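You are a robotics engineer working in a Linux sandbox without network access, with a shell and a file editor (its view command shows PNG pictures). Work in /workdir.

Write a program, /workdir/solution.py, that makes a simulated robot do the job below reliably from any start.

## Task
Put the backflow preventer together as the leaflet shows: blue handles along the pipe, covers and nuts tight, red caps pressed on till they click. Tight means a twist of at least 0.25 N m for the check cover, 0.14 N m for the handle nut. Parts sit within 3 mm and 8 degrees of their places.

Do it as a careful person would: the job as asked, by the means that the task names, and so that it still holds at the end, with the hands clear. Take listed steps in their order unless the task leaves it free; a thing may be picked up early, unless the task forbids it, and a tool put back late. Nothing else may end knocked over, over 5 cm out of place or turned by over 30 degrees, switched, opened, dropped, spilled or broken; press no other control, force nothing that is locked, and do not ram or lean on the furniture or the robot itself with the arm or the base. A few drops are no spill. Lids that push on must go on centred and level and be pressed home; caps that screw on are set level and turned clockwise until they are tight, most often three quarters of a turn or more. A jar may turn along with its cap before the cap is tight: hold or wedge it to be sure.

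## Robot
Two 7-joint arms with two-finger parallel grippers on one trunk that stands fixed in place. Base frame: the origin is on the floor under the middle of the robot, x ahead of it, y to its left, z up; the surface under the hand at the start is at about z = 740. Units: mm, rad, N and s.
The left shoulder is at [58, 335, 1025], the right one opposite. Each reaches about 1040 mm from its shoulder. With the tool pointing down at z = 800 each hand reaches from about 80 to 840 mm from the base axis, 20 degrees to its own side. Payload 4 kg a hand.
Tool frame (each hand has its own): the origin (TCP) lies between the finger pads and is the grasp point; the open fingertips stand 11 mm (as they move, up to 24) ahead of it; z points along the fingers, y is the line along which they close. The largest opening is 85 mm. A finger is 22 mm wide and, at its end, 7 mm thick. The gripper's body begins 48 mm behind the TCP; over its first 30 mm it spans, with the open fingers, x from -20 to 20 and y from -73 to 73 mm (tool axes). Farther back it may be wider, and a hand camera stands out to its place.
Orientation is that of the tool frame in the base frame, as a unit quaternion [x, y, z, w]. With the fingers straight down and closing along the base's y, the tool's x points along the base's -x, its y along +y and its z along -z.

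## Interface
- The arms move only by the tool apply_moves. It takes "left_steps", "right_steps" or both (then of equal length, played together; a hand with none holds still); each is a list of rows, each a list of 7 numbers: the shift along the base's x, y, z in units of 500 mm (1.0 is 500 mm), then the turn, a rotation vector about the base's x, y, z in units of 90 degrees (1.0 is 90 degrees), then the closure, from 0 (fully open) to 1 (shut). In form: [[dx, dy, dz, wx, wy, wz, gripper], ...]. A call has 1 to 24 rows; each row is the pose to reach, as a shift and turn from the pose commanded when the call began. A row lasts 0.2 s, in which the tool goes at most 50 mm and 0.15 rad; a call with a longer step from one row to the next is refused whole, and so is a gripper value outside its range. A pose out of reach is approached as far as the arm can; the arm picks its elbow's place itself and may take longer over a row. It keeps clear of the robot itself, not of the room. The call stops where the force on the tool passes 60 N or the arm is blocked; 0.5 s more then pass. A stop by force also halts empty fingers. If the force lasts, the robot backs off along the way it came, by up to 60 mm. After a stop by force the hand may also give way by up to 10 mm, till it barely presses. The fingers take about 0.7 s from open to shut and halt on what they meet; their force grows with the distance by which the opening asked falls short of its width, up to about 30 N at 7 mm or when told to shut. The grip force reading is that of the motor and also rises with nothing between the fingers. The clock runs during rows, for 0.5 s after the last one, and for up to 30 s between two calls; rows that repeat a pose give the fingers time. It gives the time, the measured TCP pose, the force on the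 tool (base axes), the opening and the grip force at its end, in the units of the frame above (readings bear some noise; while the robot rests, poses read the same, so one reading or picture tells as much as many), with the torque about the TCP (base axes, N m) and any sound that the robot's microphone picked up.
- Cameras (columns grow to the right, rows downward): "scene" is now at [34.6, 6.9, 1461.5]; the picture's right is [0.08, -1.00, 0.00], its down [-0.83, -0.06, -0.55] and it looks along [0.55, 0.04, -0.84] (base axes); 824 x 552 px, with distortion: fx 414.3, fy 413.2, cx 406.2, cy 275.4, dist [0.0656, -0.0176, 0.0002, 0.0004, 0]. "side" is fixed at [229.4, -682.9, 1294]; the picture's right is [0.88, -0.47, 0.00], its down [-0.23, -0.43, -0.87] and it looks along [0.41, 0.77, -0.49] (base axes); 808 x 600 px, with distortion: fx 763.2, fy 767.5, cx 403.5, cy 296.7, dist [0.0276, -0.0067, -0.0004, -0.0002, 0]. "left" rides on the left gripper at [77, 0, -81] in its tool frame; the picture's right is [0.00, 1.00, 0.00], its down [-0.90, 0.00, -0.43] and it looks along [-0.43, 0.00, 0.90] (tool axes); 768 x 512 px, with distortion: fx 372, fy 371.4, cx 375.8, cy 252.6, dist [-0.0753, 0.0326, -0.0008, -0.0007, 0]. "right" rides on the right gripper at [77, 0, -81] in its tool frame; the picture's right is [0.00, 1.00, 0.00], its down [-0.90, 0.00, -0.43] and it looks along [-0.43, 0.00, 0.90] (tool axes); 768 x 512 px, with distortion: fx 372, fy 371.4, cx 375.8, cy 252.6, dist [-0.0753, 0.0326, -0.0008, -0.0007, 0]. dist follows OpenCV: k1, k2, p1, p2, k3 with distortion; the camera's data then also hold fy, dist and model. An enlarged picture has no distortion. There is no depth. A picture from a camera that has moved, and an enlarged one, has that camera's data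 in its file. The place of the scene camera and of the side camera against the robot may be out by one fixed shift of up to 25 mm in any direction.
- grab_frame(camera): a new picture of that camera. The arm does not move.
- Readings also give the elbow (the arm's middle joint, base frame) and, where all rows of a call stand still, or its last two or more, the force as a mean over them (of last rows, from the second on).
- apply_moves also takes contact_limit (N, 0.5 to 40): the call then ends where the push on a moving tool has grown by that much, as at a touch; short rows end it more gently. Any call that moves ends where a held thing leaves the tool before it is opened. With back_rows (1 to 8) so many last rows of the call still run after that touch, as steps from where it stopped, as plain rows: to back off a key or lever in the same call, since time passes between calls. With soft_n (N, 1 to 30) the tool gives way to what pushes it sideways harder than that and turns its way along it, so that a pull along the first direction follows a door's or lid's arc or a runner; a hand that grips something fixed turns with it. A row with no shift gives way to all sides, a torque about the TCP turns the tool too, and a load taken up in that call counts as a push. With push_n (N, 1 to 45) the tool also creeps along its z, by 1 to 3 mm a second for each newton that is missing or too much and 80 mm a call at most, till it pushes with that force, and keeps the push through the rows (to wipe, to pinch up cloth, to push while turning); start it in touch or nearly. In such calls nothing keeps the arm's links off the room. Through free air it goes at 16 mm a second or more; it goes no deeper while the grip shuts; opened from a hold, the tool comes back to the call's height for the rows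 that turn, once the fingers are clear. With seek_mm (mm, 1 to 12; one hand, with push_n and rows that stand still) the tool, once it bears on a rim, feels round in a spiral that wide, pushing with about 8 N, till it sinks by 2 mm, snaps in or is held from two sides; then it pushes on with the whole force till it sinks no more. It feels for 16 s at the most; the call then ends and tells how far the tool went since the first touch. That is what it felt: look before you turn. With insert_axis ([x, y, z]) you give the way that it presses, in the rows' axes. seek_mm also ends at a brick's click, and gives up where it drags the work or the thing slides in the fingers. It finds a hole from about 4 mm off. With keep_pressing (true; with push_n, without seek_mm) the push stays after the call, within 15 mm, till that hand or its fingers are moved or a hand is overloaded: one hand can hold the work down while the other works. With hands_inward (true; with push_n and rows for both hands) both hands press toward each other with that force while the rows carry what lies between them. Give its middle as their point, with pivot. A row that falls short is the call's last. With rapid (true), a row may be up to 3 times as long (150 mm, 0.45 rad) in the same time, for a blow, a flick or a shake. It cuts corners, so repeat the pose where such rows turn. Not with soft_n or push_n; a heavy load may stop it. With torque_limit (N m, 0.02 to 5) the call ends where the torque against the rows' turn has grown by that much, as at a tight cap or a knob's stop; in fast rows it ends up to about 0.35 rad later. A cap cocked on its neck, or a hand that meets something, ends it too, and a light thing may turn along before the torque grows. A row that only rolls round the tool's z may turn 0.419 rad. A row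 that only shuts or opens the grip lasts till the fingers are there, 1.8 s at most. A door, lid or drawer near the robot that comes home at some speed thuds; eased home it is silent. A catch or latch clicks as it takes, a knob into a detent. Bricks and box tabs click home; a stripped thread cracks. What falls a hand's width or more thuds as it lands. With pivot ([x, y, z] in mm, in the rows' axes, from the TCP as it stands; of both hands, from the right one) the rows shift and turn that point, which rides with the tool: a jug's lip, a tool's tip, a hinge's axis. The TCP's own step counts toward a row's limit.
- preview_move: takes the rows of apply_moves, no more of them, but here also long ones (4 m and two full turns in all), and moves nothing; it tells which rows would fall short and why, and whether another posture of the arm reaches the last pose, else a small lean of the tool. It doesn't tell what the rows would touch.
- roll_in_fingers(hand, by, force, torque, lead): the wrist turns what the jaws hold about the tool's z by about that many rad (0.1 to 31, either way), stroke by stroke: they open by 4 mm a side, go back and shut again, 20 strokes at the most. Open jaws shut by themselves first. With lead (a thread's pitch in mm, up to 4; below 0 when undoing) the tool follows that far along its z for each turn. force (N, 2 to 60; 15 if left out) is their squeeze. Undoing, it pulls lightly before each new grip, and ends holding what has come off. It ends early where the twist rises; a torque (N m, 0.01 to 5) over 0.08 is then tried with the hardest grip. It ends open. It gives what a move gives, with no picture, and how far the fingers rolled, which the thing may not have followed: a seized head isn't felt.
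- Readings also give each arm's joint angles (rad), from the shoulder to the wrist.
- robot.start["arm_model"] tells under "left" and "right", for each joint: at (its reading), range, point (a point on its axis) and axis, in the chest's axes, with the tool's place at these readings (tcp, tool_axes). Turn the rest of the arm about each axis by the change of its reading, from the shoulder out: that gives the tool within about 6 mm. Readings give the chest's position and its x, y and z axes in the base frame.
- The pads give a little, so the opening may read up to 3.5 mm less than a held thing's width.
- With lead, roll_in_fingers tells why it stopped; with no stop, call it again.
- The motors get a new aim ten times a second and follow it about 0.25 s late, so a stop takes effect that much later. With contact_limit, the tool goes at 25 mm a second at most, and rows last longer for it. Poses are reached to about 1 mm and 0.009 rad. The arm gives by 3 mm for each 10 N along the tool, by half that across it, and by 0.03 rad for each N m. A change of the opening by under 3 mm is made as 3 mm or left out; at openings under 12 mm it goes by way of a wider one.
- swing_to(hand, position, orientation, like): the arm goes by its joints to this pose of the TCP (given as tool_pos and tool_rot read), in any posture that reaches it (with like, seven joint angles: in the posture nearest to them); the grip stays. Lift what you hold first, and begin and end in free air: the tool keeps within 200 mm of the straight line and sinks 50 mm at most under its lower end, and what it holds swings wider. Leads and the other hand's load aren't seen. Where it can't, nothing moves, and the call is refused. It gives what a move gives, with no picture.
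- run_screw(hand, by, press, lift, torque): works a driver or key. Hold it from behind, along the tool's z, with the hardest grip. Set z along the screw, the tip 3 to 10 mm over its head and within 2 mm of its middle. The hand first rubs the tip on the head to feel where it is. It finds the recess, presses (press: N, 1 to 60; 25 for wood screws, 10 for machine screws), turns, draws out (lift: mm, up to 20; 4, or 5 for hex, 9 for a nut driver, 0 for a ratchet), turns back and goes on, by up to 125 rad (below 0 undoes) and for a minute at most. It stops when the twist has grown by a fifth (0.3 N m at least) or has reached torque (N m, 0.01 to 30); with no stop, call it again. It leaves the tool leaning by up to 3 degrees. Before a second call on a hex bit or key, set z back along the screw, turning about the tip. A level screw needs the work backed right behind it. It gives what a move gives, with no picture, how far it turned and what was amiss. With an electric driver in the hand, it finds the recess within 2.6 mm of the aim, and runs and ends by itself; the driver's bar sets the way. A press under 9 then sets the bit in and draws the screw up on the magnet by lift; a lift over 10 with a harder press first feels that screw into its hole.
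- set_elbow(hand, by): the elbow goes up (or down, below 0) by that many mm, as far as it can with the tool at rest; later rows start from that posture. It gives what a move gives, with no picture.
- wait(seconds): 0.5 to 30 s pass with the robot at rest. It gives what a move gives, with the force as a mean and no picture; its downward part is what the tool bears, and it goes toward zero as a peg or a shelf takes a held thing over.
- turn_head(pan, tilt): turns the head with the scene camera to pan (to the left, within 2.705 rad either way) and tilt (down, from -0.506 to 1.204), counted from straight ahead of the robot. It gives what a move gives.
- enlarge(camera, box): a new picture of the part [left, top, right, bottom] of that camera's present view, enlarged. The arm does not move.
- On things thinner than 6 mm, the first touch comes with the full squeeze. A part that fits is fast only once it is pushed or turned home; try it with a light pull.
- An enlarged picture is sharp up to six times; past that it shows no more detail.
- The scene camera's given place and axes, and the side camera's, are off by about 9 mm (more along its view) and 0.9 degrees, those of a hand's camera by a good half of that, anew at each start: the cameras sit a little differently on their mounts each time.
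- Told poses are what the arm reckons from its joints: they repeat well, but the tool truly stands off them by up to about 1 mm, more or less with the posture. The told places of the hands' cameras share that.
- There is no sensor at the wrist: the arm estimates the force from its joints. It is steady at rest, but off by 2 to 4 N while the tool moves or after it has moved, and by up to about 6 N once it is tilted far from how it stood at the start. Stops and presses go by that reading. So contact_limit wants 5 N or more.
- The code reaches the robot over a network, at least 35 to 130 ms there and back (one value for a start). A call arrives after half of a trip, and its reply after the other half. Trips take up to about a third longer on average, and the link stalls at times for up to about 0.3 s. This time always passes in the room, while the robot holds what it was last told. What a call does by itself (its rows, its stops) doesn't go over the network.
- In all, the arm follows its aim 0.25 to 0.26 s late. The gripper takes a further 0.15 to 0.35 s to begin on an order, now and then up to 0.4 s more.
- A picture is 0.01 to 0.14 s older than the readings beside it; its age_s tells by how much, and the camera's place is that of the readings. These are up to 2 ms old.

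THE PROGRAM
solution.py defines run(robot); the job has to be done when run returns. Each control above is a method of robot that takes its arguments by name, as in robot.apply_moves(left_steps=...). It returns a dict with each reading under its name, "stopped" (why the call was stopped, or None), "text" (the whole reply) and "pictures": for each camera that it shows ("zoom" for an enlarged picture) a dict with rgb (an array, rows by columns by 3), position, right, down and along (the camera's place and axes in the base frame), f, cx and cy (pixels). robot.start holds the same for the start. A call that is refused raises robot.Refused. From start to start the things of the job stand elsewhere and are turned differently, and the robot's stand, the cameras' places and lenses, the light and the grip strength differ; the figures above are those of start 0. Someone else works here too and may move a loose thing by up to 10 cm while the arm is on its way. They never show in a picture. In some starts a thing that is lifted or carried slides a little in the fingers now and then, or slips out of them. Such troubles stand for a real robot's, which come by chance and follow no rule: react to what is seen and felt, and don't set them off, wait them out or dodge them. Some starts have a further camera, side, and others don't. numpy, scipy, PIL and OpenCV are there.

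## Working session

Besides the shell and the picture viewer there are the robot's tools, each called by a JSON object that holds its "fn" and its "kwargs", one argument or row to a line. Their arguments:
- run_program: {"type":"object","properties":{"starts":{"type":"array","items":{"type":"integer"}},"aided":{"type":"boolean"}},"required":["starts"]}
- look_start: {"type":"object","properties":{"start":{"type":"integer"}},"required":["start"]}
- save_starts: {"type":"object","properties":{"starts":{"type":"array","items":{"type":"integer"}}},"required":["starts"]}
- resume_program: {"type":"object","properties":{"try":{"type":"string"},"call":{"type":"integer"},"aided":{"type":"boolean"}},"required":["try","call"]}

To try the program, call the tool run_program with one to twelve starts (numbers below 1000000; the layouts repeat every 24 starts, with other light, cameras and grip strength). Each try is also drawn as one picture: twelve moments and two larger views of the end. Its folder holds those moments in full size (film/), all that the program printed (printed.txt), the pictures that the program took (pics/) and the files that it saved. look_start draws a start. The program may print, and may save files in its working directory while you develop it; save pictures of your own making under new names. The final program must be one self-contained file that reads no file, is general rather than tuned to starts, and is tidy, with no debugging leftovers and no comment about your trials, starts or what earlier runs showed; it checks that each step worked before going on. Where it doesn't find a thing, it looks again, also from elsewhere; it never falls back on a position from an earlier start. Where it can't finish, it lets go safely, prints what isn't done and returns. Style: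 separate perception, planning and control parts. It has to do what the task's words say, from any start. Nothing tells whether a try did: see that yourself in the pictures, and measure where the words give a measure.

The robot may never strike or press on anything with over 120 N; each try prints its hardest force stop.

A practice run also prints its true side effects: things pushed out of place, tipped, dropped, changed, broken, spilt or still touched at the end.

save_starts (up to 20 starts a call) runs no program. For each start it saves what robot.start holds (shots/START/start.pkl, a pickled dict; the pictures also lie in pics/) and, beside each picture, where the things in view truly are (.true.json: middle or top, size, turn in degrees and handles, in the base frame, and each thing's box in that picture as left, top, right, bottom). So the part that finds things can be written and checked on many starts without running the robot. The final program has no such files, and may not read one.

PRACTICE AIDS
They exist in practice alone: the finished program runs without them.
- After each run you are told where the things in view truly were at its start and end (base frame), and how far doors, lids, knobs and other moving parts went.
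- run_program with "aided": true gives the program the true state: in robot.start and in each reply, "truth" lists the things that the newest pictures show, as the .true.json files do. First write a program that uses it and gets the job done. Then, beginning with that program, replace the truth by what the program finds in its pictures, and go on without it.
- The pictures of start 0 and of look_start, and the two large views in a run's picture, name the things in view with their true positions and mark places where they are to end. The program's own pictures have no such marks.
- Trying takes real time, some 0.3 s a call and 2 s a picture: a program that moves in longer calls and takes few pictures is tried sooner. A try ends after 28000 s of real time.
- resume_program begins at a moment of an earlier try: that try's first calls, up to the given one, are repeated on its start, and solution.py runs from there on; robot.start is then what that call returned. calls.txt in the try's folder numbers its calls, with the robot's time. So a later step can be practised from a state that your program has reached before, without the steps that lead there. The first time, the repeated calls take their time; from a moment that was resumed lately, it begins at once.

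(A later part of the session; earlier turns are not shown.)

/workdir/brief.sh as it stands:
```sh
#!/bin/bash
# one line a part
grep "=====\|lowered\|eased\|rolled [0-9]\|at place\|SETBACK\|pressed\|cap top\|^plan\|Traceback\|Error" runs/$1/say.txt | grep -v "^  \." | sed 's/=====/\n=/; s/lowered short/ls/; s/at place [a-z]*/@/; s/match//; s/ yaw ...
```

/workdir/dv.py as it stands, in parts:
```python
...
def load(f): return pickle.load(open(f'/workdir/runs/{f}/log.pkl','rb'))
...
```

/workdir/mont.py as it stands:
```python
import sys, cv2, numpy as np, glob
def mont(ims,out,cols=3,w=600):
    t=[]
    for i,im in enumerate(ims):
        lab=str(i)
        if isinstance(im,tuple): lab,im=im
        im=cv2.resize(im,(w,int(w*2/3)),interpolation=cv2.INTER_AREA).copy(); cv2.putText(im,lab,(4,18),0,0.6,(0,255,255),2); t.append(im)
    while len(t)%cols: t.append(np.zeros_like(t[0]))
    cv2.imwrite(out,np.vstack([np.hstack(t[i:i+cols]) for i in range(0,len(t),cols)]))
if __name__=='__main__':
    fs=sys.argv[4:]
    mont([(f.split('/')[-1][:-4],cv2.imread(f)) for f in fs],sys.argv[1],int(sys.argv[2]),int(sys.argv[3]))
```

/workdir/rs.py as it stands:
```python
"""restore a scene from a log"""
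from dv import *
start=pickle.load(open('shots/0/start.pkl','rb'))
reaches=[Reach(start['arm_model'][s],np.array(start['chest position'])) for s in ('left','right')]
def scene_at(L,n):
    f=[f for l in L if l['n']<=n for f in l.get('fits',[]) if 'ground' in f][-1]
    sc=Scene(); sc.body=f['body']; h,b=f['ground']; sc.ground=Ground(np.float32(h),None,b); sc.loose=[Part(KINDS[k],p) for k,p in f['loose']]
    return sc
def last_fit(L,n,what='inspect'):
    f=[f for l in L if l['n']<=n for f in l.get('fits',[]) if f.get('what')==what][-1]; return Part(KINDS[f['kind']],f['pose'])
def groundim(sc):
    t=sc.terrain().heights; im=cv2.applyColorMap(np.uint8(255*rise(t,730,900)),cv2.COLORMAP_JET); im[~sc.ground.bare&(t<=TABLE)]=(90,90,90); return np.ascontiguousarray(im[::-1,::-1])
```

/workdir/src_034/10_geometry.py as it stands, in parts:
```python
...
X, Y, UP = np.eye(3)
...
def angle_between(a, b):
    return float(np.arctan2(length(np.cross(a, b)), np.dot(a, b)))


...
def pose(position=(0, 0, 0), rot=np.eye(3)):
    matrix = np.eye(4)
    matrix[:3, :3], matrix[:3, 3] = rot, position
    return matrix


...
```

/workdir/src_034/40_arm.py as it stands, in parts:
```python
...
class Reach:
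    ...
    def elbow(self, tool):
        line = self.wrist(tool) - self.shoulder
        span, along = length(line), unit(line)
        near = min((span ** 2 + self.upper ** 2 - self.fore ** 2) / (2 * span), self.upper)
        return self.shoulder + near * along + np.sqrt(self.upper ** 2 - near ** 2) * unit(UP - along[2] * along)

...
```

```bash
cd /workdir && grep -n "leant\|blocked" runs/0[23]*/say.txt | cut -c1-330; grep -n "^  \.7[34][0-9] \|^  \.75[0-3] " runs/031_start79/say.txt | cut -c1-260; grep -n "^  \.46[0-9] \|^  \.47[0-3] " runs/031_start86/say.txt | cut -c1-260
```

```text
runs/025_start31/say.txt:27:  .27 124.5  left_st=22 [552.9, 336.8, 933.2] F[0.1, -0.5, -1.0] T-0.07 o85.1/0.1 q[-1.3, -0.5, 1.4] the left upper arm leant on something, up to 25 N stops so far: 1 stopped in row 11 (left hand): the arm was blocked; the commanded pose is now the measured one
runs/025_start31/say.txt:28:  .28 128.6  left_st=11 [587.2, 255.0, 923.6] F[0.2, -0.7, 0.6] T-0.12 o85.1/0.1 q[-1.6, -1.6, 3.1] the left upper arm leant on something, up to 10 N stops so far: 1
runs/025_start31/say.txt:30:  .30 132.4  left_st=20 [534.0, 219.9, 923.8] F[-1.2, -1.1, 0.0] T0.06 o85.1/0.0 q[-1.7, -1.3, 2.9] the left upper arm leant on something, up to 65 N hardest press of base, trunk or arm so far: 63 N stops so far: 2 stopped in row 7 (left hand): the arm was blocked (upper arm on something outside); the
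runs/025_start31/say.txt:32:  .32 137.2  left_st=24 [544.5, 239.0, 926.7] F[-0.4, 0.0, -0.8] T-0.06 o85.1/0.1 q[-1.6, -1.0, 2.1] the left upper arm leant on something, up to 43 N hardest press of base, trunk or arm so far: 63 N stops so far: 3 stopped in row 8 (left hand): the arm was blocked (upper arm on something outside); th
runs/026_start62/say.txt:404:  .429 780.9  left_st=24 [505.8, 201.8, 787.2] F[0.9, -0.3, 1.5] T-0.17 o25.9/0.1 q[-0.4, 1.9, 1.4] the left wrist leant on something, up to 60 N hardest press of base, trunk or arm so far: 59 N stops so far: 1 stopped in row 11 (left hand): the arm was blocked (hand on something outside); the comman
runs/026_start62/say.txt:405:SETBACK spring Setback stopped in row 11 (left hand): the arm was blocked (hand on something outside); the commanded pose is now the measured one
runs/026_start62/say.txt:420:  .443 815.5  left_st=23 [515.7, 195.8, 780.2] F[0.9, -0.6, 1.7] T-0.08 o25.9/0.1 q[0.0, 1.8, 1.5] the left wrist leant on something, up to 60 N hardest press of base, trunk or arm so far: 59 N stops so far: 2 stopped in row 11 (left hand): the arm was blocked (hand on something outside); the command
runs/026_start62/say.txt:421:SETBACK spring Setback stopped in row 11 (left hand): the arm was blocked (hand on something outside); the commanded pose is now the measured one
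runs/026_start62/say.txt:422:  .444 816.9  left_st=2 [515.2, 195.8, 781.0] F[0.9, -0.8, 2.3] T-0.07 o34.0/0.0 q[0.0, 1.8, 1.5] the left wrist leant on something, up to 22 N hardest press of base, trunk or arm so far: 59 N stops so far: 2
runs/026_start62/say.txt:423:  .445 818.7  left_st=6 [515.8, 170.3, 792.2] F[1.4, -0.1, 1.4] T0.06 o34.0/0.0 q[0.0, 1.9, 1.6] the left wrist leant on something, up to 40 N hardest press of base, trunk or arm so far: 59 N stops so far: 2
runs/026_start62/say.txt:424:  .446 819.9  left_st=3 [519.9, 165.7, 789.0] F[0.5, 0.3, 2.1] T0.06 o34.0/0.1 q[0.0, 1.9, 1.6] the left wrist leant on something, up to 43 N hardest press of base, trunk or arm so far: 59 N stops so far: 2
runs/026_start62/say.txt:426:  .447 824.2  left_st=18 [508.7, 240.8, 844.4] F[-0.9, 1.5, 1.8] T0.03 o40.0/0.1 q[-0.2, 0.8, 1.4] the left wrist leant on something, up to 13 N hardest press of base, trunk or arm so far: 59 N stops so far: 2
runs/026_start62/say.txt:646:  .696 1336.2  left_st=21 [493.0, 190.8, 770.2] F[-1.0, 0.5, 1.2] T-0.22 o25.9/0.1 q[-0.3, 2.0, 1.3] the left wrist leant on something, up to 34 N hardest press of base, trunk or arm so far: 59 N stops so far: 6, the hardest at 73 N stopped in row 8 (left hand): the arm was blocked (hand on something
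runs/026_start62/say.txt:647:SETBACK spring Setback stopped in row 8 (left hand): the arm was blocked (hand on something outside); the commanded pose is now the measured one
runs/026_start62/say.txt:648:  .697 1337.6  left_st=2 [492.9, 191.7, 771.6] F[-1.9, 1.3, 7.0] T-0.2 o33.1/0.2 q[-0.3, 2.0, 1.3] the left wrist leant on something, up to 17 N hardest press of base, trunk or arm so far: 59 N stops so far: 6, the hardest at 73 N
runs/026_start62/say.txt:649:  .698 1339.4  left_st=6 [501.0, 164.6, 781.6] F[0.1, 0.1, 1.5] T-0.1 o34.0/0.1 q[-0.2, 2.0, 1.4] the left wrist leant on something, up to 16 N hardest press of base, trunk or arm so far: 59 N stops so far: 6, the hardest at 73 N
runs/026_start62/say.txt:651:  .699 1343.3  left_st=16 [487.3, 246.2, 846.6] F[0.1, 1.1, 1.2] T-0.01 o40.0/0.0 q[-0.2, 0.8, 1.1] the left wrist leant on something, up to 7 N hardest press of base, trunk or arm so far: 59 N stops so far: 6, the hardest at 73 N
runs/026_start62/say.txt:709:  .762 1478.4  left_st=17 [479.4, 192.4, 777.1] F[0.2, -0.2, 2.7] T-0.28 o25.9/0.0 q[-0.1, 2.0, 1.7] left hand out of reach, approached as far as the arm can: row 10 (row 10: joint 6 at its end (1 is at the shoulder); short by 3.0 mm and 0.105 rad) the left wrist leant on something, up to 58 N hardes
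runs/026_start62/say.txt:710:SETBACK spring Setback stopped in row 10 (left hand): the arm was blocked (hand on something outside); the commanded pose is now the measured one
runs/026_start62/say.txt:711:  .763 1480.1  left_st=2 [478.8, 193.4, 777.2] F[-0.9, 0.6, 2.2] T-0.21 o33.7/0.0 q[-0.1, 2.0, 1.7] the left wrist leant on something, up to 26 N hardest press of base, trunk or arm so far: 59 N stops so far: 8, the hardest at 73 N
runs/026_start62/say.txt:712:  .764 1481.9  left_st=6 [487.9, 166.8, 788.4] F[-0.1, 2.0, 0.0] T-0.16 o34.0/0.0 q[0.0, 2.0, 1.7] the left wrist leant on something, up to 17 N hardest press of base, trunk or arm so far: 59 N stops so far: 8, the hardest at 73 N
runs/026_start64/say.txt:424:  .431 751.2  left_st=7 [603.1, 480.2, 780.3] F[1.0, -1.8, 3.7] T-0.35 o25.2/0.1 q[0.5, 2.0, -1.3] left hand out of reach, approached as far as the arm can: row 5 (row 5: joint 6 at its end (1 is at the shoulder); short by 4.0 mm and 0.122 rad) the left forearm leant on something, up to 45 N stops so
runs/026_start64/say.txt:425:SETBACK spring Setback stopped in row 5 (left hand): the arm was blocked; the commanded pose is now the measured one
runs/026_start64/say.txt:426:  .432 752.5  left_st=2 [603.6, 480.3, 780.0] F[1.0, -1.6, 3.4] T-0.25 o33.2/0.1 q[0.5, 2.0, -1.3] the left forearm leant on something, up to 9 N stops so far: 1
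runs/026_start64/say.txt:427:  .433 754.3  left_st=6 [591.5, 480.2, 800.6] F[2.4, 1.5, 3.6] T-0.37 o33.2/0.1 q[0.5, 2.0, -1.3] the left forearm leant on something, up to 25 N stops so far: 1
runs/026_start64/say.txt:428:  .434 755.4  left_st=3 [592.3, 480.0, 801.0] F[1.9, 1.1, 3.6] T-0.33 o33.2/0.0 q[0.5, 2.0, -1.3] the left forearm leant on something, up to 39 N hardest press of base, trunk or arm so far: 36 N stops so far: 1
runs/026_start64/say.txt:430:  .435 756.9  left_st=10 [587.6, 482.6, 804.3] F[2.3, 1.4, 1.3] T-0.23 o40.5/0.1 q[0.5, 2.0, -1.2] the left forearm leant on something, up to 76 N hardest press of base, trunk or arm so far: 48 N stops so far: 2 stopped in row 3 (left hand): the arm was blocked; the commanded pose is now the measured
runs/026_start64/say.txt:431:SETBACK spring Setback stopped in row 3 (left hand): the arm was blocked; the commanded pose is now the measured one
runs/026_start64/say.txt:433:  .437 759.7  left_st=6 [587.8, 482.5, 819.1] F[0.8, 2.3, 1.6] T-0.15 o48.5/0.1 q[0.5, 2.0, -1.3] the left forearm leant on something, up to 39 N hardest press of base, trunk or arm so far: 48 N stops so far: 3 stopped in row 5 (left hand): the arm was blocked; the commanded pose is now the measured 
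runs/026_start64/say.txt:434:  .438 760.6  left_st=4 [587.7, 481.8, 823.2] F[1.0, 0.8, 2.6] T-0.19 o48.5/0.1 q[0.5, 2.1, -1.3] the left forearm leant on something, up to 18 N hardest press of base, trunk or arm so far: 48 N stops so far: 4 stopped in row 1 (left hand): the arm was blocked; the commanded pose is now the measured 
runs/026_start64/say.txt:435:  .439 762.4 swing hand=left positio=[400.0, 470.0, 1000.0] like=[-0.08, 0.22, -0.58, 1.48, 0.12, 1.48, 0.0] orienta=[1.0, -0.0, 0.0, 0.0] [588.4, 487.8, 848.1] F[2.7, -0.1, 0.0] T-0.34 o48.5/0.1 q[0.4, 2.0, -1.1] the left forearm leant on something, up to 18 N hardest press of base, trunk or arm so 
runs/026_start64/say.txt:436:  .440 766.6  left_st=18 [419.4, 230.1, 1009.3] F[0.4, -3.0, 1.5] T0.07 o0.0/28.7 q[-0.0, 1.1, -0.3] the left forearm leant on something, up to 6 N hardest press of base, trunk or arm so far: 48 N stops so far: 5
runs/026_start64/say.txt:476:  .486 850.1  left_st=10 [597.6, 480.3, 778.9] F[0.6, 1.9, 1.3] T-0.07 o26.0/0.1 q[0.2, 1.7, -1.2] the left forearm leant on something, up to 74 N hardest press of base, trunk or arm so far: 48 N stops so far: 6 stopped in row 4 (left hand): the arm was blocked; the commanded pose is now the measured
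runs/026_start64/say.txt:477:SETBACK spring Setback stopped in row 4 (left hand): the arm was blocked; the commanded pose is now the measured one
runs/026_start64/say.txt:478:  .487 851.4  left_st=2 [597.6, 480.2, 779.0] F[0.7, 1.9, 1.2] T-0.08 o34.0/0.2 q[0.2, 1.7, -1.2] the left forearm leant on something, up to 7 N hardest press of base, trunk or arm so far: 48 N stops so far: 6
runs/026_start64/say.txt:479:  .488 852.5  left_st=6 [600.4, 479.7, 784.7] F[-0.6, 1.4, 1.1] T-0.02 o34.0/0.0 q[0.2, 1.8, -1.2] the left forearm leant on something, up to 38 N hardest press of base, trunk or arm so far: 48 N stops so far: 7 stopped in row 3 (left hand): the arm was blocked; the commanded pose is now the measured
runs/026_start64/say.txt:480:  .489 854.6  left_st=5 [600.0, 479.1, 943.6] F[1.2, 1.7, 1.4] T-0.17 o34.0/0.0 q[-0.1, 2.0, -1.4] the left forearm leant on something, up to 24 N hardest press of base, trunk or arm so far: 48 N stops so far: 8 stopped in row 5 (left hand): the arm was blocked; the commanded pose is now the measured
runs/026_start64/say.txt:481:  .490 860.6 swing hand=left positio=[400.0, 470.0, 1000.0] like=[-0.08, 0.22, -0.58, 1.48, 0.12, 1.48, 0.0] orienta=[1.0, -0.0, 0.0, 0.0] [400.0, 469.5, 1000.3] F[0.0, -2.3, 1.8] T-0.07 o34.0/0.1 q[-0.1, 1.1, 0.4] the left forearm leant on something, up to 5 N hardest press of base, trunk or arm so 
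runs/026_start64/say.txt:580:  .587 1061.2  left_st=7 [595.3, 486.2, 780.5] F[0.7, 0.6, 0.6] T-0.09 o26.0/0.0 q[0.5, 1.7, -1.0] the left forearm leant on something, up to 98 N hardest press of base, trunk or arm so far: 48 N stops so far: 9 stopped in row 4 (left hand): the arm was blocked; the commanded pose is now the measured
runs/026_start64/say.txt:581:SETBACK spring Setback stopped in row 4 (left hand): the arm was blocked; the commanded pose is now the measured one
runs/026_start64/say.txt:583:  .589 1063.8  left_st=6 [598.1, 487.1, 789.9] F[0.3, -0.5, 0.9] T-0.11 o34.0/0.0 q[0.5, 1.7, -1.0] the left forearm leant on something, up to 29 N hardest press of base, trunk or arm so far: 48 N stops so far: 10 stopped in row 4 (left hand): the arm was blocked; the commanded pose is now the measur
runs/026_start64/say.txt:584:  .590 1064.9  left_st=5 [598.8, 486.7, 844.5] F[0.3, -0.1, 3.6] T-0.13 o34.0/0.0 q[0.5, 1.8, -1.1] the left forearm leant on something, up to 39 N hardest press of base, trunk or arm so far: 48 N stops so far: 11 stopped in row 3 (left hand): the arm was blocked; the commanded pose is now the measur
runs/026_start64/say.txt:585:  .591 1066.1 swing hand=left positio=[400.0, 470.0, 1000.0] like=[-0.08, 0.22, -0.58, 1.48, 0.12, 1.48, 0.0] orienta=[1.0, -0.0, 0.0, 0.0] [595.8, 488.3, 847.7] F[0.8, -0.5, 2.8] T-0.24 o34.0/0.1 q[0.5, 1.8, -1.0] the left forearm leant on something, up to 16 N hardest press of base, trunk or arm so
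runs/026_start64/say.txt:586:  .592 1070.2  left_st=18 [439.9, 169.9, 1010.0] F[0.6, 0.7, 1.6] T-0.07 o0.0/27.5 q[0.2, 1.1, -0.4] the left forearm leant on something, up to 4 N hardest press of base, trunk or arm so far: 48 N stops so far: 12
runs/031_start79/say.txt:731:  .744 1525.2  left_st=22 [465.1, 143.2, 810.1] F[1.2, 0.8, -2.5] T-0.24 o53.6/45.0 q[-1.1, 0.3, -0.3] the left upper arm leant on something, up to 23 N stops so far: 1 stopped in row 16 (left hand): the arm was blocked (upper arm on something outside); the commanded pose is now the measured one
runs/031_start79/say.txt:732:SETBACK cover Setback stopped in row 16 (left hand): the arm was blocked (upper arm on something outside); the commanded pose is now the measured one
runs/031_start79/say.txt:733:  .745 1526.6  left_st=8 [455.6, 145.1, 807.7] F[1.2, -1.3, -0.6] T0.0 o53.6/44.4 q[-1.1, 0.3, -0.4] the left upper arm leant on something, up to 35 N stops so far: 2 stopped in row 3 (left hand): the arm was blocked (upper arm on something outside); the commanded pose is now the measured one
runs/031_start79/say.txt:734:  .746 1528.8  left_st=7 [447.3, 139.2, 809.8] F[0.2, 0.2, -3.7] T-0.01 o53.6/44.1 q[-1.1, 0.2, -0.5] the left upper arm leant on something, up to 71 N hardest press of base, trunk or arm so far: 70 N stops so far: 3 stopped in row 2 (left hand): the arm was blocked (upper arm on something outside); 
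runs/031_start86/say.txt:424:  .469 927.9  right_s=24 [565.4, -38.2, 895.9] F[-0.5, -0.2, -0.8] T-0.15 o8.9/37.3 q[-1.8, 0.6, 1.0] the right upper arm leant on something, up to 20 N stops so far: 1 stopped in row 24 (right hand): the arm was blocked (upper arm on something outside); the commanded pose is now the measured one
runs/031_start86/say.txt:425:SETBACK poppet Setback stopped in row 24 (right hand): the arm was blocked (upper arm on something outside); the commanded pose is now the measured one
runs/031_start86/say.txt:426:  .470 932.2  right_s=18 [438.0, 192.7, 792.6] F[0.2, 0.5, -0.2] T0.04 o8.9/36.5 q[-0.6, 1.2, -0.2] the right upper arm leant on something, up to 9 N stops so far: 1
runs/031_start86/say.txt:553:  .607 1242.8  right_s=24 [567.2, -35.7, 895.3] F[0.3, 0.4, -1.7] T-0.11 o8.9/37.3 q[-1.8, 0.6, 1.1] the right upper arm leant on something, up to 6 N stops so far: 1
runs/031_start86/say.txt:554:  .608 1243.9  right_s=2 [566.4, -35.4, 894.8] F[0.4, 0.9, -1.4] T-0.12 o8.9/36.9 q[-1.8, 0.6, 1.1] the right upper arm leant on something, up to 6 N stops so far: 1
runs/031_start86/say.txt:556:  .610 1245.5  right_s=4 [565.1, -31.2, 878.2] F[0.0, -0.1, -1.4] T-0.04 o8.9/36.7 q[-1.7, 0.6, 1.2] the right upper arm leant on something, up to 36 N hardest press of base, trunk or arm so far: 36 N stops so far: 1
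runs/031_start86/say.txt:557:  .611 1246.8  right_s=3 [567.2, -36.1, 875.3] F[-0.7, -0.5, -1.2] T-0.08 o8.9/37.0 q[-1.7, 0.6, 1.2] the right upper arm leant on something, up to 42 N hardest press of base, trunk or arm so far: 41 N stops so far: 1
runs/031_start86/say.txt:561:  .614 1248.5  right_s=3 [566.1, -36.4, 873.5] F[-0.4, -0.2, -2.0] T-0.07 o8.9/36.2 q[-1.7, 0.5, 1.2] the right upper arm leant on something, up to 28 N hardest press of base, trunk or arm so far: 41 N stops so far: 1
717:  .730 1491.6  left_st=16 [641.3, 94.5, 857.1] F[-1.6, 2.0, -0.3] T-0.12 o40.0/0.1 q[-0.7, 1.3, 0.0]
718:  .732 1496.9  left_st=23 [649.0, 94.9, 858.1] F[-0.1, 1.6, 0.5] T-0.09 o40.0/0.2 q[-0.2, 1.0, -2.0]
720:  .734 1503.0  left_st=23 [645.2, 88.5, 858.0] F[-0.5, 0.6, 0.8] T-0.06 o40.0/0.0 q[-0.7, 1.1, 0.2]
721:  .735 1507.0  left_st=17 [642.2, 83.4, 858.3] F[-0.2, 1.3, 0.3] T-0.01 o40.0/0.1 q[-1.0, 1.2, 1.7]
724:  .737 1511.5  left_st=9 [618.3, 77.1, 807.0] F[-0.6, 1.2, 2.2] T-0.17 o64.0/0.0 q[-0.7, 1.0, 0.9]
726:  .739 1512.8  left_st=3 [618.5, 78.4, 808.4] F[-0.6, 1.6, 1.5] T-0.18 o64.0/0.2 q[-0.7, 1.0, 0.9]
727:  .740 1516.2  contact=6.0 left_st=14 [641.1, 82.8, 779.6] F[-0.4, 1.5, 1.8] T-0.22 o64.0/0.1 q[-0.6, 1.0, 0.9]
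728:  .741 1518.1  left_st=2 [641.0, 82.8, 779.6] F[-0.2, 1.5, 1.7] T-0.22 o53.6/44.6 q[-0.6, 1.0, 0.9]
729:  .742 1520.6  contact=15 left_st=10 [641.6, 82.8, 804.4] F[-1.0, 1.9, -0.7] T-0.52 o53.6/44.1 q[-0.7, 1.0, 1.0]
731:  .744 1525.2  left_st=22 [465.1, 143.2, 810.1] F[1.2, 0.8, -2.5] T-0.24 o53.6/45.0 q[-1.1, 0.3, -0.3] the left upper arm leant on something, up to 23 N stops so far: 1 stopped in row 16 (left hand): the arm was blocked (upper arm on something outside); th
733:  .745 1526.6  left_st=8 [455.6, 145.1, 807.7] F[1.2, -1.3, -0.6] T0.0 o53.6/44.4 q[-1.1, 0.3, -0.4] the left upper arm leant on something, up to 35 N stops so far: 2 stopped in row 3 (left hand): the arm was blocked (upper arm on something outside); the c
734:  .746 1528.8  left_st=7 [447.3, 139.2, 809.8] F[0.2, 0.2, -3.7] T-0.01 o53.6/44.1 q[-1.1, 0.2, -0.5] the left upper arm leant on something, up to 71 N hardest press of base, trunk or arm so far: 70 N stops so far: 3 stopped in row 2 (left hand): the arm w
735:  .747 1533.3  left_st=17 [410.3, 299.7, 1010.3] F[0.6, 0.6, -1.9] T-0.1 o53.6/44.4 q[1.2, -1.1, -3.0] hardest press of base, trunk or arm so far: 70 N stops so far: 3
736:  .748 1534.0  left_st=1 [410.4, 299.7, 1010.4] F[0.6, 0.6, -2.0] T-0.1 o53.6/45.4 q[1.2, -1.1, -3.0] hardest press of base, trunk or arm so far: 70 N stops so far: 3
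737:  .749 1535.3  left_st=3 [410.3, 299.7, 1010.3] F[0.5, 0.8, -1.8] T-0.12 o53.6/45.1 q[1.2, -1.1, -3.0] hardest press of base, trunk or arm so far: 70 N stops so far: 3
738:  .751 1537.2  left_st=6 [534.6, 300.9, 1009.7] F[-0.1, 0.2, -2.4] T-0.09 o53.6/44.9 q[1.4, -0.9, -2.6] hardest press of base, trunk or arm so far: 70 N stops so far: 3
739:  .752 1537.9  left_st=1 [534.6, 300.9, 1009.8] F[0.0, 0.1, -2.5] T-0.08 o53.6/44.4 q[1.4, -0.9, -2.6] hardest press of base, trunk or arm so far: 70 N stops so far: 3
740:  .753 1539.2  left_st=3 [534.6, 299.8, 1010.1] F[0.1, 0.1, -2.5] T-0.08 o53.6/43.9 q[1.4, -0.9, -2.6] hardest press of base, trunk or arm so far: 70 N stops so far: 3
416:  .461 910.4  right_s=23 [362.5, -160.0, 821.2] F[-0.8, 0.5, 0.1] T0.03 o18.7/0.0 q[-0.8, 0.6, -0.9]
417:  .462 913.9  right_s=14 [367.3, -168.0, 790.9] F[-1.5, 0.1, -0.1] T-0.12 o18.7/0.0 q[-0.6, 0.5, -1.5]
419:  .464 915.3  right_s=3 [368.9, -167.9, 791.8] F[-1.6, -0.5, -0.5] T-0.06 o18.7/0.2 q[-0.6, 0.5, -1.5]
420:  .465 918.0  contact=6.0 right_s=10 [364.7, -162.8, 767.4] F[1.7, 0.6, 0.2] T0.01 o18.7/0.1 q[-0.5, 0.4, -1.6]
421:  .466 919.4  right_s=2 [364.8, -162.8, 767.5] F[1.7, 0.5, 0.2] T0.02 o8.9/36.9 q[-0.5, 0.4, -1.6]
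422:  .467 922.0  contact=15 right_s=10 [365.2, -162.7, 792.0] F[-1.0, -0.2, -2.9] T-0.19 o8.9/36.8 q[-0.6, 0.5, -1.5]
424:  .469 927.9  right_s=24 [565.4, -38.2, 895.9] F[-0.5, -0.2, -0.8] T-0.15 o8.9/37.3 q[-1.8, 0.6, 1.0] the right upper arm leant on something, up to 20 N stops so far: 1 stopped in row 24 (right hand): the arm was blocked (upper arm on something outside); t
426:  .470 932.2  right_s=18 [438.0, 192.7, 792.6] F[0.2, 0.5, -0.2] T0.04 o8.9/36.5 q[-0.6, 1.2, -0.2] the right upper arm leant on something, up to 9 N stops so far: 1
427:  .471 934.7  contact=6.0 right_s=9 [438.1, 192.9, 776.5] F[-0.5, 1.1, 1.9] T-0.04 o8.9/37.0 q[-0.6, 1.2, -0.2] stops so far: 1
428:  .472 936.1  right_s=2 [438.0, 192.9, 776.4] F[-0.6, 0.9, 0.7] T0.0 o16.8/0.0 q[-0.6, 1.2, -0.2] stops so far: 1
429:  .473 937.9  right_s=6 [437.5, 193.2, 806.9] F[0.6, -0.4, -1.5] T0.14 o16.8/0.1 q[-0.7, 1.2, -0.2] stops so far: 1
```

```bash
cd /workdir && python3 - <<'E'
import pickle,numpy as np
np.set_printoptions(precision=2,suppress=True,linewidth=170)
s=pickle.load(open('shots/0/start.pkl','rb'))
for h in ('left','right'):
    m=s['arm_model'][h]
    print(h); print(np.array(m['range']).T); print(np.array(m['at'])); print(np.array(m['point']).T); print(np.array(m['axis']).T)
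E
head -c 600 runs/031_start79/calls.txt; ./brief.sh 031_start79 150 | sed -n '1,200p' | grep -n "=====\|SETBACK\|plan" | tail -42
```

```text
left
[[-3.05 -2.2  -3.05  0.03 -3.05 -2.04 -3.05]
 [ 3.05  2.2   3.05  2.53  3.05  2.04  3.05]]
[-0.34  0.4  -0.83  1.39  0.29  1.48  2.67]
[[  60.    58.2  133.9  209.1  391.7  485.8  485.5]
 [ 330.   335.1  368.9  391.3  292.1  244.4  244.1]
 [-128.4    0.   193.5  388.7  371.   361.1  193.6]]
[[ 0.   -0.34  0.37  0.41  0.89  0.45 -0.  ]
 [ 0.    0.94  0.13  0.87 -0.45  0.89 -0.  ]
 [-1.    0.    0.92 -0.29 -0.09 -0.   -1.  ]]
right
[[-3.05 -2.2  -3.05  0.03 -3.05 -2.04 -3.05]
 [ 3.05  2.2   3.05  2.53  3.05  2.04  3.05]]
[ 0.    0.57 -0.69  1.26  0.35  1.43  2.48]
[[  60.    60.   173.4  283.4  442.7  525.3  525.3]
 [-330.  -335.4 -341.5 -336.3 -204.5 -139.8 -139.2]
 [-128.4    0.   177.2  356.6  329.8  315.1  147.6]]
[[ 0.   -0.   -0.54 -0.54 -0.78 -0.61 -0.  ]
 [ 0.    1.   -0.    0.77 -0.61  0.79 -0.  ]
 [ 1.    0.   -0.84  0.34  0.14  0.    1.  ]]
1 5.3 s apply_moves
2 7.1 s apply_moves
3 12.3 s apply_moves
4 14.1 s apply_moves
5 14.2 s grab_frame
6 16.2 s apply_moves
7 16.2 s grab_frame
8 18.2 s apply_moves
9 18.3 s grab_frame
10 21.0 s apply_moves
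11 21.0 s grab_frame
12 23.1 s apply_moves
13 23.1 s grab_frame
14 25.1 s apply_moves
15 25.2 s grab_frame
16 26.6 s apply_moves
17 30.1 s apply_moves
18 30.2 s grab_frame
19 32.2 s apply_moves
20 32.3 s grab_frame
21 34.3 s apply_moves
22 34.4 s grab_frame
23 37.2 s apply_moves
24 37.3 s grab_frame
25 39.3 s apply_moves
26 39.3 s grab_frame
27 41.3 s apply_moves
28 41.4 s grab_frame
29 48.93:cap right (86, -40) [ 727. -228. 745.] 234.3 real 327 plan (160, 8, 3.5) w 16.8 cost 15.6 lean 20 -> [300. 0. 748.4] cost 46.4 drop 3.9 lean 70 SETBAC
4:cap right (86, -40) [ 544. -650. 765.] 331.8 real 481 SETBACK cap Missing the cap is not where it was seen 
5:cap right (86, -40) [ 523. -398. 755.] 409.3 real 583 plan (150, 8, 2) w 16.8 cost 24.3 lean 30 -> [ 420. -200. 748.4] cost 27.9 drop 2.9 lean 60 
6:cap right (86, -40) [ 428. -204. 751.] 480.5 real 675 plan (-60, 11, 2) w 16.8 cost 19.6 lean 30 -> (86, -40) cost 22.1 drop 0.0 lean 60 SETBACK cap S
7:cap right (86, -40) [ 425. -206. 748.] 524.4 real 718 SETBACK cap Missing the cap is not where it was seen 
8:cap right (86, -40) [ 489. -278. 745.] 574.2 real 790 plan (70, 11, 2) w 16.8 cost 88.0 lean 25 -> (86, -40) cost 43.7 drop 0.0 lean 70 ls 8.19 [-0.16
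10:cap right (-86, -40) [ 755. -373. 755.] 812.8 real 1109 plan (10, 11, 7) w 16.8 cost 1.4 lean 10 -> (-86, -40) cost 0.7 drop 0.0 lean 10 ls 0.42 [ 0.0
11:seat left (-42, 0) [474. 260. 755.] 868.1 real 1173 plan (0, 27, 5) w 36 cost 1.6 lean 0 -> (-42, 0) cost 1.0 drop 0.8 lean 0 ls -0.05 [-0.35 0.12]  @
12:seat right (42, 0) [ 547. -298. 763.] 909.6 real 1217 plan (0, 27, 5) w 36 cost 1.6 lean 0 -> (42, 0) cost 1.0 drop 0.8 lean 0 ls 0.73 [-0.03 0.38]  @
17:gasket right (-42, 0) [ 616. -299. 758.] 1130.8 real 1464 plan (0,) w 8.8 cost -11.8 lean 36 -> (-42, 0) cost 8.5 drop 0.0 lean 36 ls 0.20 [0.27 0.83]
18:gasket left (42, 0) [617. 181. 762.] 1189.2 real 1554 plan (3.141592653589793,) w 8.8 cost -11.8 lean 36 -> (42, 0) cost 8.1 drop 0.0 lean 36 ls 1.78 
19:cover left (42, 0) [616. 286. 767.] 1243.1 real 1626  SETBACK cover Missing stopped in row 10 (left hand): the held thing left the tool; the commanded
21:cover left (42, 0) [651. 86. 760.] 1483.9 real 2129 plan (140, 9, 7) w 54 cost 13.0 lean 40 -> [420. 160. 766.9] cost 18.6 drop 0.0 lean 50 SETBACK co
22:cover left (42, 0) [427. 132. 763.] 1649.0 real 2367 plan (100, 9, 7) w 54 cost 4.1 lean 17 -> [340. 80. 767.] cost 1.8 drop 0.0 lean 10 
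23:cover left (42, 0) [357. 70. 766.] 1702.1 real 2423 plan (100, 9, 7) w 54 cost 3.9 lean 17 -> [340. 80. 767.] cost 1.2 drop 0.0 lean 10 
24:cover left (42, 0) [357. 71. 767.] 1743.5 real 2468 plan (100, 9, 7) w 54 cost 3.9 lean 17 -> [340. 80. 767.] cost 1.2 drop 0.0 lean 10 
25:cover left (42, 0) [357. 71. 766.] 1785.1 real 2515 plan (100, 9, 7) w 54 cost 3.9 lean 17 -> [340. 80. 767.] cost 1.2 drop 0.0 lean 10 
26:cover left (42, 0) [357. 70. 767.] 1826.4 real 2565 plan (100, 9, 7) w 54 cost 3.9 lean 17 -> [340. 80. 767.] cost 1.2 drop 0.0 lean 10 
27:cover left (42, 0) [356. 71. 767.] 1867.7 real 2610 plan (100, 9, 7) w 54 cost 3.9 lean 17 -> [340. 80. 767.] cost 1.2 drop 0.0 lean 10 
28:cover left (42, 0) [357. 71. 767.] 1908.9 real 2657 plan (100, 9, 7) w 54 cost 3.9 lean 17 -> [340. 80. 767.] cost 1.2 drop 0.0 lean 10 
29:cover left (42, 0) [357. 70. 767.] 1950.2 real 2704 plan (100, 9, 7) w 54 cost 3.9 lean 17 -> [340. 80. 767.] cost 1.2 drop 0.0 lean 10 
30:cover left (42, 0) [357. 69. 767.] 1992.3 real 2750 plan (100, 9, 7) w 54 cost 3.9 lean 17 -> [340. 80. 767.] cost 1.2 drop 0.0 lean 10 
31:cover left (42, 0) [357. 71. 767.] 2033.5 real 2798 plan (100, 9, 7) w 54 cost 3.9 lean 17 -> [340. 80. 767.] cost 1.2 drop 0.0 lean 10 
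32:cover left (42, 0) [356. 70. 766.] 2075.1 real 2846 plan (100, 9, 7) w 54 cost 3.9 lean 17 -> [340. 80. 767.] cost 1.2 drop 0.0 lean 10 
33:handle left (128, 0) [646. 387. 750.] 2116.2 real 2893 plan (20, 5.5, 2) w 57.2 cost 7.8 lean 22 -> [420. 240. 740.] cost 6.4 drop 0.9 lean 20 
```

```bash
cd /workdir && python3 - <<'E'
from dv import *
for run,h,ns in (('031_start79','left',(738,743,750)),('031_start86','right',(463,468,609,612,613,617)),('025_start31','left',(26,29,31,33))):
    L=load(run)
    for l in L:
        if l['n'] in ns and l['cam']==h: print(run,l['n'],l['state'][h+'_tool_pos'],'elbow',l['state'][h+'_elbow'],l['state'][h+'_joint angles'])
E
ls runs/031_start86/film runs/031_start79/film; sed -n 545,566p runs/031_start86/say.txt | cut -c1-200
```

```text
031_start79 738 [618.3, 77.1, 807.0] elbow [392.0, 246.0, 1269.8] [0.267, 0.958, -0.682, 1.745, 1.698, 1.012, 0.946]
031_start79 743 [641.6, 82.8, 804.4] elbow [398.0, 255.0, 1263.0] [0.237, 0.977, -0.675, 1.707, 1.726, 0.983, 0.991]
031_start79 750 [410.3, 299.7, 1010.3] elbow [94.9, 273.9, 1441.0] [1.159, 0.141, 1.216, 1.922, 2.986, -1.089, -3.025]
031_start86 463 [367.3, -168.0, 790.9] elbow [315.2, -375.1, 1357.0] [-0.152, 0.67, -0.569, 2.124, 0.175, 0.49, -1.532]
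031_start86 468 [365.2, -162.7, 792.0] elbow [313.9, -369.9, 1357.9] [-0.131, 0.665, -0.56, 2.122, 0.155, 0.49, -1.536]
031_start86 609 [566.4, -35.4, 894.8] elbow [324.0, -575.0, 807.0] [-0.712, 2.129, -1.772, 1.738, 0.956, 0.562, 1.079]
031_start86 612 [567.2, -36.1, 875.3] elbow [321.0, -579.1, 807.0] [-0.726, 2.131, -1.714, 1.71, 0.86, 0.55, 1.201]
031_start86 613 [567.2, -36.1, 875.3] elbow [321.0, -579.1, 807.0] [-0.726, 2.131, -1.714, 1.71, 0.86, 0.55, 1.201]
runs/031_start79/film:
00_0s.png
01_59s.png
02_111s.png
03_242s.png
04_400s.png
05_631s.png
06_872s.png
07_1080s.png
08_1337s.png
09_1868s.png
10_2309s.png
11_2737s.png

runs/031_start86/film:
00_0s.png
01_56s.png
02_117s.png
03_202s.png
04_317s.png
05_522s.png
06_844s.png
07_1040s.png
08_1282s.png
09_1589s.png
10_1998s.png
11_2424s.png
  .599 1225.8  right_s=23 [361.7, -160.9, 820.9] F[-1.3, 0.6, -1.5] T0.02 o18.7/0.0 q[-0.7, 0.5, -0.8] stops so far: 1
  .600 1229.2  right_s=14 [367.8, -169.1, 791.6] F[0.3, -0.4, 0.8] T0.05 o18.7/0.0 q[-0.5, 0.5, -1.4] stops so far: 1
last look match 0.84 all 0.63 [ 0.2  -0.3  -0.01]
  .602 1230.7  right_s=3 [369.0, -168.9, 790.7] F[-0.4, -0.6, -1.2] T0.01 o18.7/0.1 q[-0.5, 0.5, -1.4] stops so far: 1
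  .603 1233.1  contact=6.0 right_s=9 [364.6, -163.2, 768.1] F[0.8, -0.7, 0.3] T0.14 o18.7/0.0 q[-0.4, 0.4, -1.4] stops so far: 1
  .604 1234.6  right_s=2 [364.5, -163.3, 767.1] F[0.9, -0.9, 0.5] T0.15 o8.9/37.4 q[-0.4, 0.4, -1.4] stops so far: 1
  .605 1237.2  contact=15 right_s=10 [364.7, -163.3, 792.4] F[-0.4, -0.9, -1.8] T0.01 o8.9/36.7 q[-0.5, 0.5, -1.4] stops so far: 1
load poppet shift [ 1.01 -0.05  0.43] turn [ 0.  -0.2  0.1] match 0.79
  .607 1242.8  right_s=24 [567.2, -35.7, 895.3] F[0.3, 0.4, -1.7] T-0.11 o8.9/37.3 q[-1.8, 0.6, 1.1] the right upper arm leant on something, up to 6 N stops so far: 1
  .608 1243.9  right_s=2 [566.4, -35.4, 894.8] F[0.4, 0.9, -1.4] T-0.12 o8.9/36.9 q[-1.8, 0.6, 1.1] the right upper arm leant on something, up to 6 N stops so far: 1
body [0.01 0.78 0.12] [-0.   -0.    0.09] z 740.02 match 0.78
  .610 1245.5  right_s=4 [565.1, -31.2, 878.2] F[0.0, -0.1, -1.4] T-0.04 o8.9/36.7 q[-1.7, 0.6, 1.2] the right upper arm leant on something, up to 36 N hardest press of base, trunk or arm so far: 36 N
  .611 1246.8  right_s=3 [567.2, -36.1, 875.3] F[-0.7, -0.5, -1.2] T-0.08 o8.9/37.0 q[-1.7, 0.6, 1.2] the right upper arm leant on something, up to 42 N hardest press of base, trunk or arm so far: 41 
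load poppet shift [1.05 0.25 0.42] turn [-0.  -0.2 -0.2] match 0.86
body [-0.04 -0.19  0.68] [ 0.01  0.02 -0.07] z 740.70 match 0.73
correct [-1.18  1.33  0.87] [-0.01  0.2  -0.23]
  .614 1248.5  right_s=3 [566.1, -36.4, 873.5] F[-0.4, -0.2, -2.0] T-0.07 o8.9/36.2 q[-1.7, 0.5, 1.2] the right upper arm leant on something, up to 28 N hardest press of base, trunk or arm so far: 41 
  .615 1249.7  right_s=3 [565.5, -34.0, 876.1] F[0.9, -0.4, -2.9] T0.09 o8.9/37.8 q[-1.7, 0.5, 1.2] hardest press of base, trunk or arm so far: 41 N stops so far: 1
  .616 1254.0  contact=6.0 right_s=18 [565.5, -34.5, 844.1] F[-0.5, -2.4, 0.4] T-0.1 o8.9/36.5 q[-1.6, 0.5, 1.4] hardest press of base, trunk or arm so far: 41 N stops so far: 1
lowered short 1.06 [-0.29  0.05]
  .617 1255.4  right_s=2 [565.3, -33.5, 843.5] F[-0.2, -0.7, -0.3] T0.06 o17.5/0.0 q[-1.6, 0.5, 1.4] hardest press of base, trunk or arm so far: 41 N stops so far: 1
  .618 1257.2  right_s=6 [560.6, -63.2, 843.3] F[-0.3, 0.5, -2.0] T-0.07 o17.5/0.0 q[-1.6, 0.5, 1.5] hardest press of base, trunk or arm so far: 41 N stops so far: 1Traceback (most recent call last):
  File "<stdin>", line 3, in <module>
  File "/workdir/dv.py", line 24, in load
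    def load(f): return pickle.load(open(f'/workdir/runs/{f}/log.pkl','rb'))
                                    ~~~~^^^^^^^^^^^^^^^^^^^^^^^^^^^^^^^^^^^
FileNotFoundError: [Errno 2] No such file or directory: '/workdir/runs/025_start31/log.pkl'
```

View /workdir/runs/031_start86/film.png

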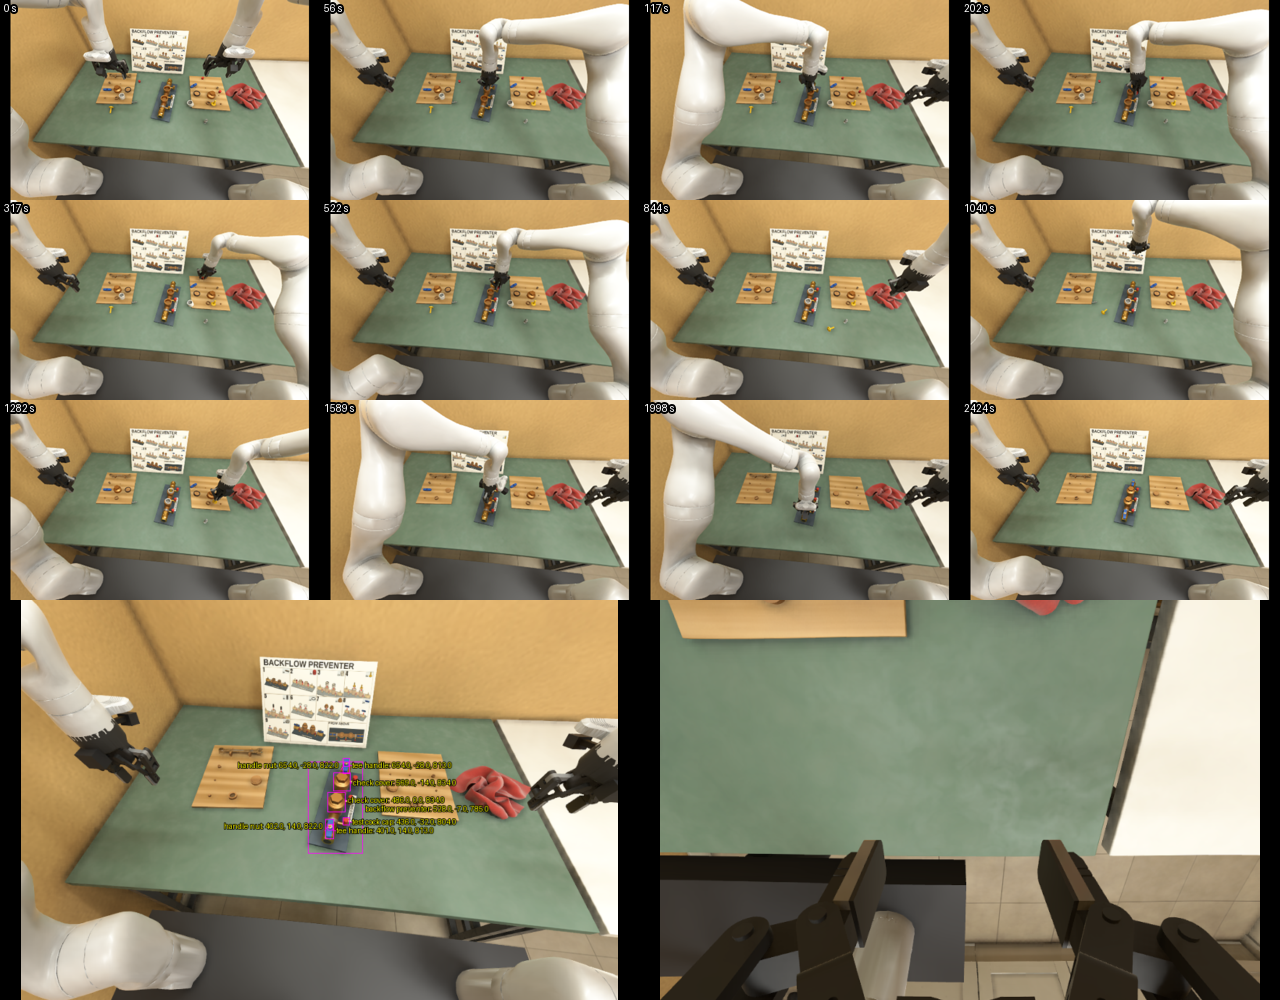

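```bash
cd /workdir && python3 - <<'E'
from rs import *
rows=[]
for f in sorted(glob.glob('runs/031_*/log.pkl')+glob.glob('runs/026_*/log.pkl')):
    run=f.split('/')[1]; L=load(run); R=[]
    for l in L:
        h=l['cam']; st=l['state']; r=reaches[h=='right']; T=pose(st[h+'_tool_pos'],Rotation.from_quat(st[h+'_tool_rot']).as_matrix())
        e=np.array(st[h+'_elbow']); m=r.elbow(T); R.append((h=='right',m[2]-e[2],e[1],e[2],l['n'],np.degrees(angle_between(T[:3,2],-UP))))
    R=np.array(R); rows.append(R)
    print(run,'sag pct',np.percentile(R[:,1],[50,90,99,100]).round(),'min z %.0f'%R[:,3].min(),'left y max %.0f'%R[R[:,0]==0,2].max(),'right y min %.0f'%R[R[:,0]==1,2].min(),'n>150:',(R[:,1]>150).sum())
E
```

```text
026_start48 sag pct [ 2. 18. 45. 57.] min z 1173 left y max 511 right y min -411 n>150: 0
026_start52 sag pct [ 0. 16. 52. 96.] min z 1131 left y max 587 right y min -455 n>150: 0
026_start55 sag pct [  9.  44.  94. 149.] min z 1163 left y max 541 right y min -675 n>150: 0
026_start56 sag pct [  1.  12. 205. 209.] min z 975 left y max 542 right y min -325 n>150: 4
026_start62 sag pct [ 16.  64. 276. 295.] min z 981 left y max 636 right y min -553 n>150: 10
026_start64 sag pct [  4.  35. 152. 171.] min z 1033 left y max 495 right y min -606 n>150: 4
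026_start66 sag pct [ 1. 10. 40. 47.] min z 1168 left y max 509 right y min -404 n>150: 0
026_start67 sag pct [ 5. 28. 59. 68.] min z 1166 left y max 457 right y min -460 n>150: 0
031_start70 sag pct [ 18.  52.  88. 113.] min z 1134 left y max 577 right y min -495 n>150: 0
031_start73 sag pct [ 10.  47.  74. 110.] min z 1185 left y max 506 right y min -476 n>150: 0
031_start76 sag pct [  0.  14. 220. 228.] min z 1045 left y max 695 right y min -480 n>150: 4
031_start79 sag pct [ 17.  51.  91. 127.] min z 1109 left y max 523 right y min -528 n>150: 0
031_start83 sag pct [ 5. 26. 58. 66.] min z 1143 left y max 478 right y min -503 n>150: 0
031_start86 sag pct [ 12.  42. 322. 392.] min z 807 left y max 585 right y min -606 n>150: 6
031_start88 sag pct [ 3. 18. 42. 47.] min z 1162 left y max 448 right y min -465 n>150: 0
031_start90 sag pct [11. 29. 59. 64.] min z 1164 left y max 563 right y min -430 n>150: 0
```

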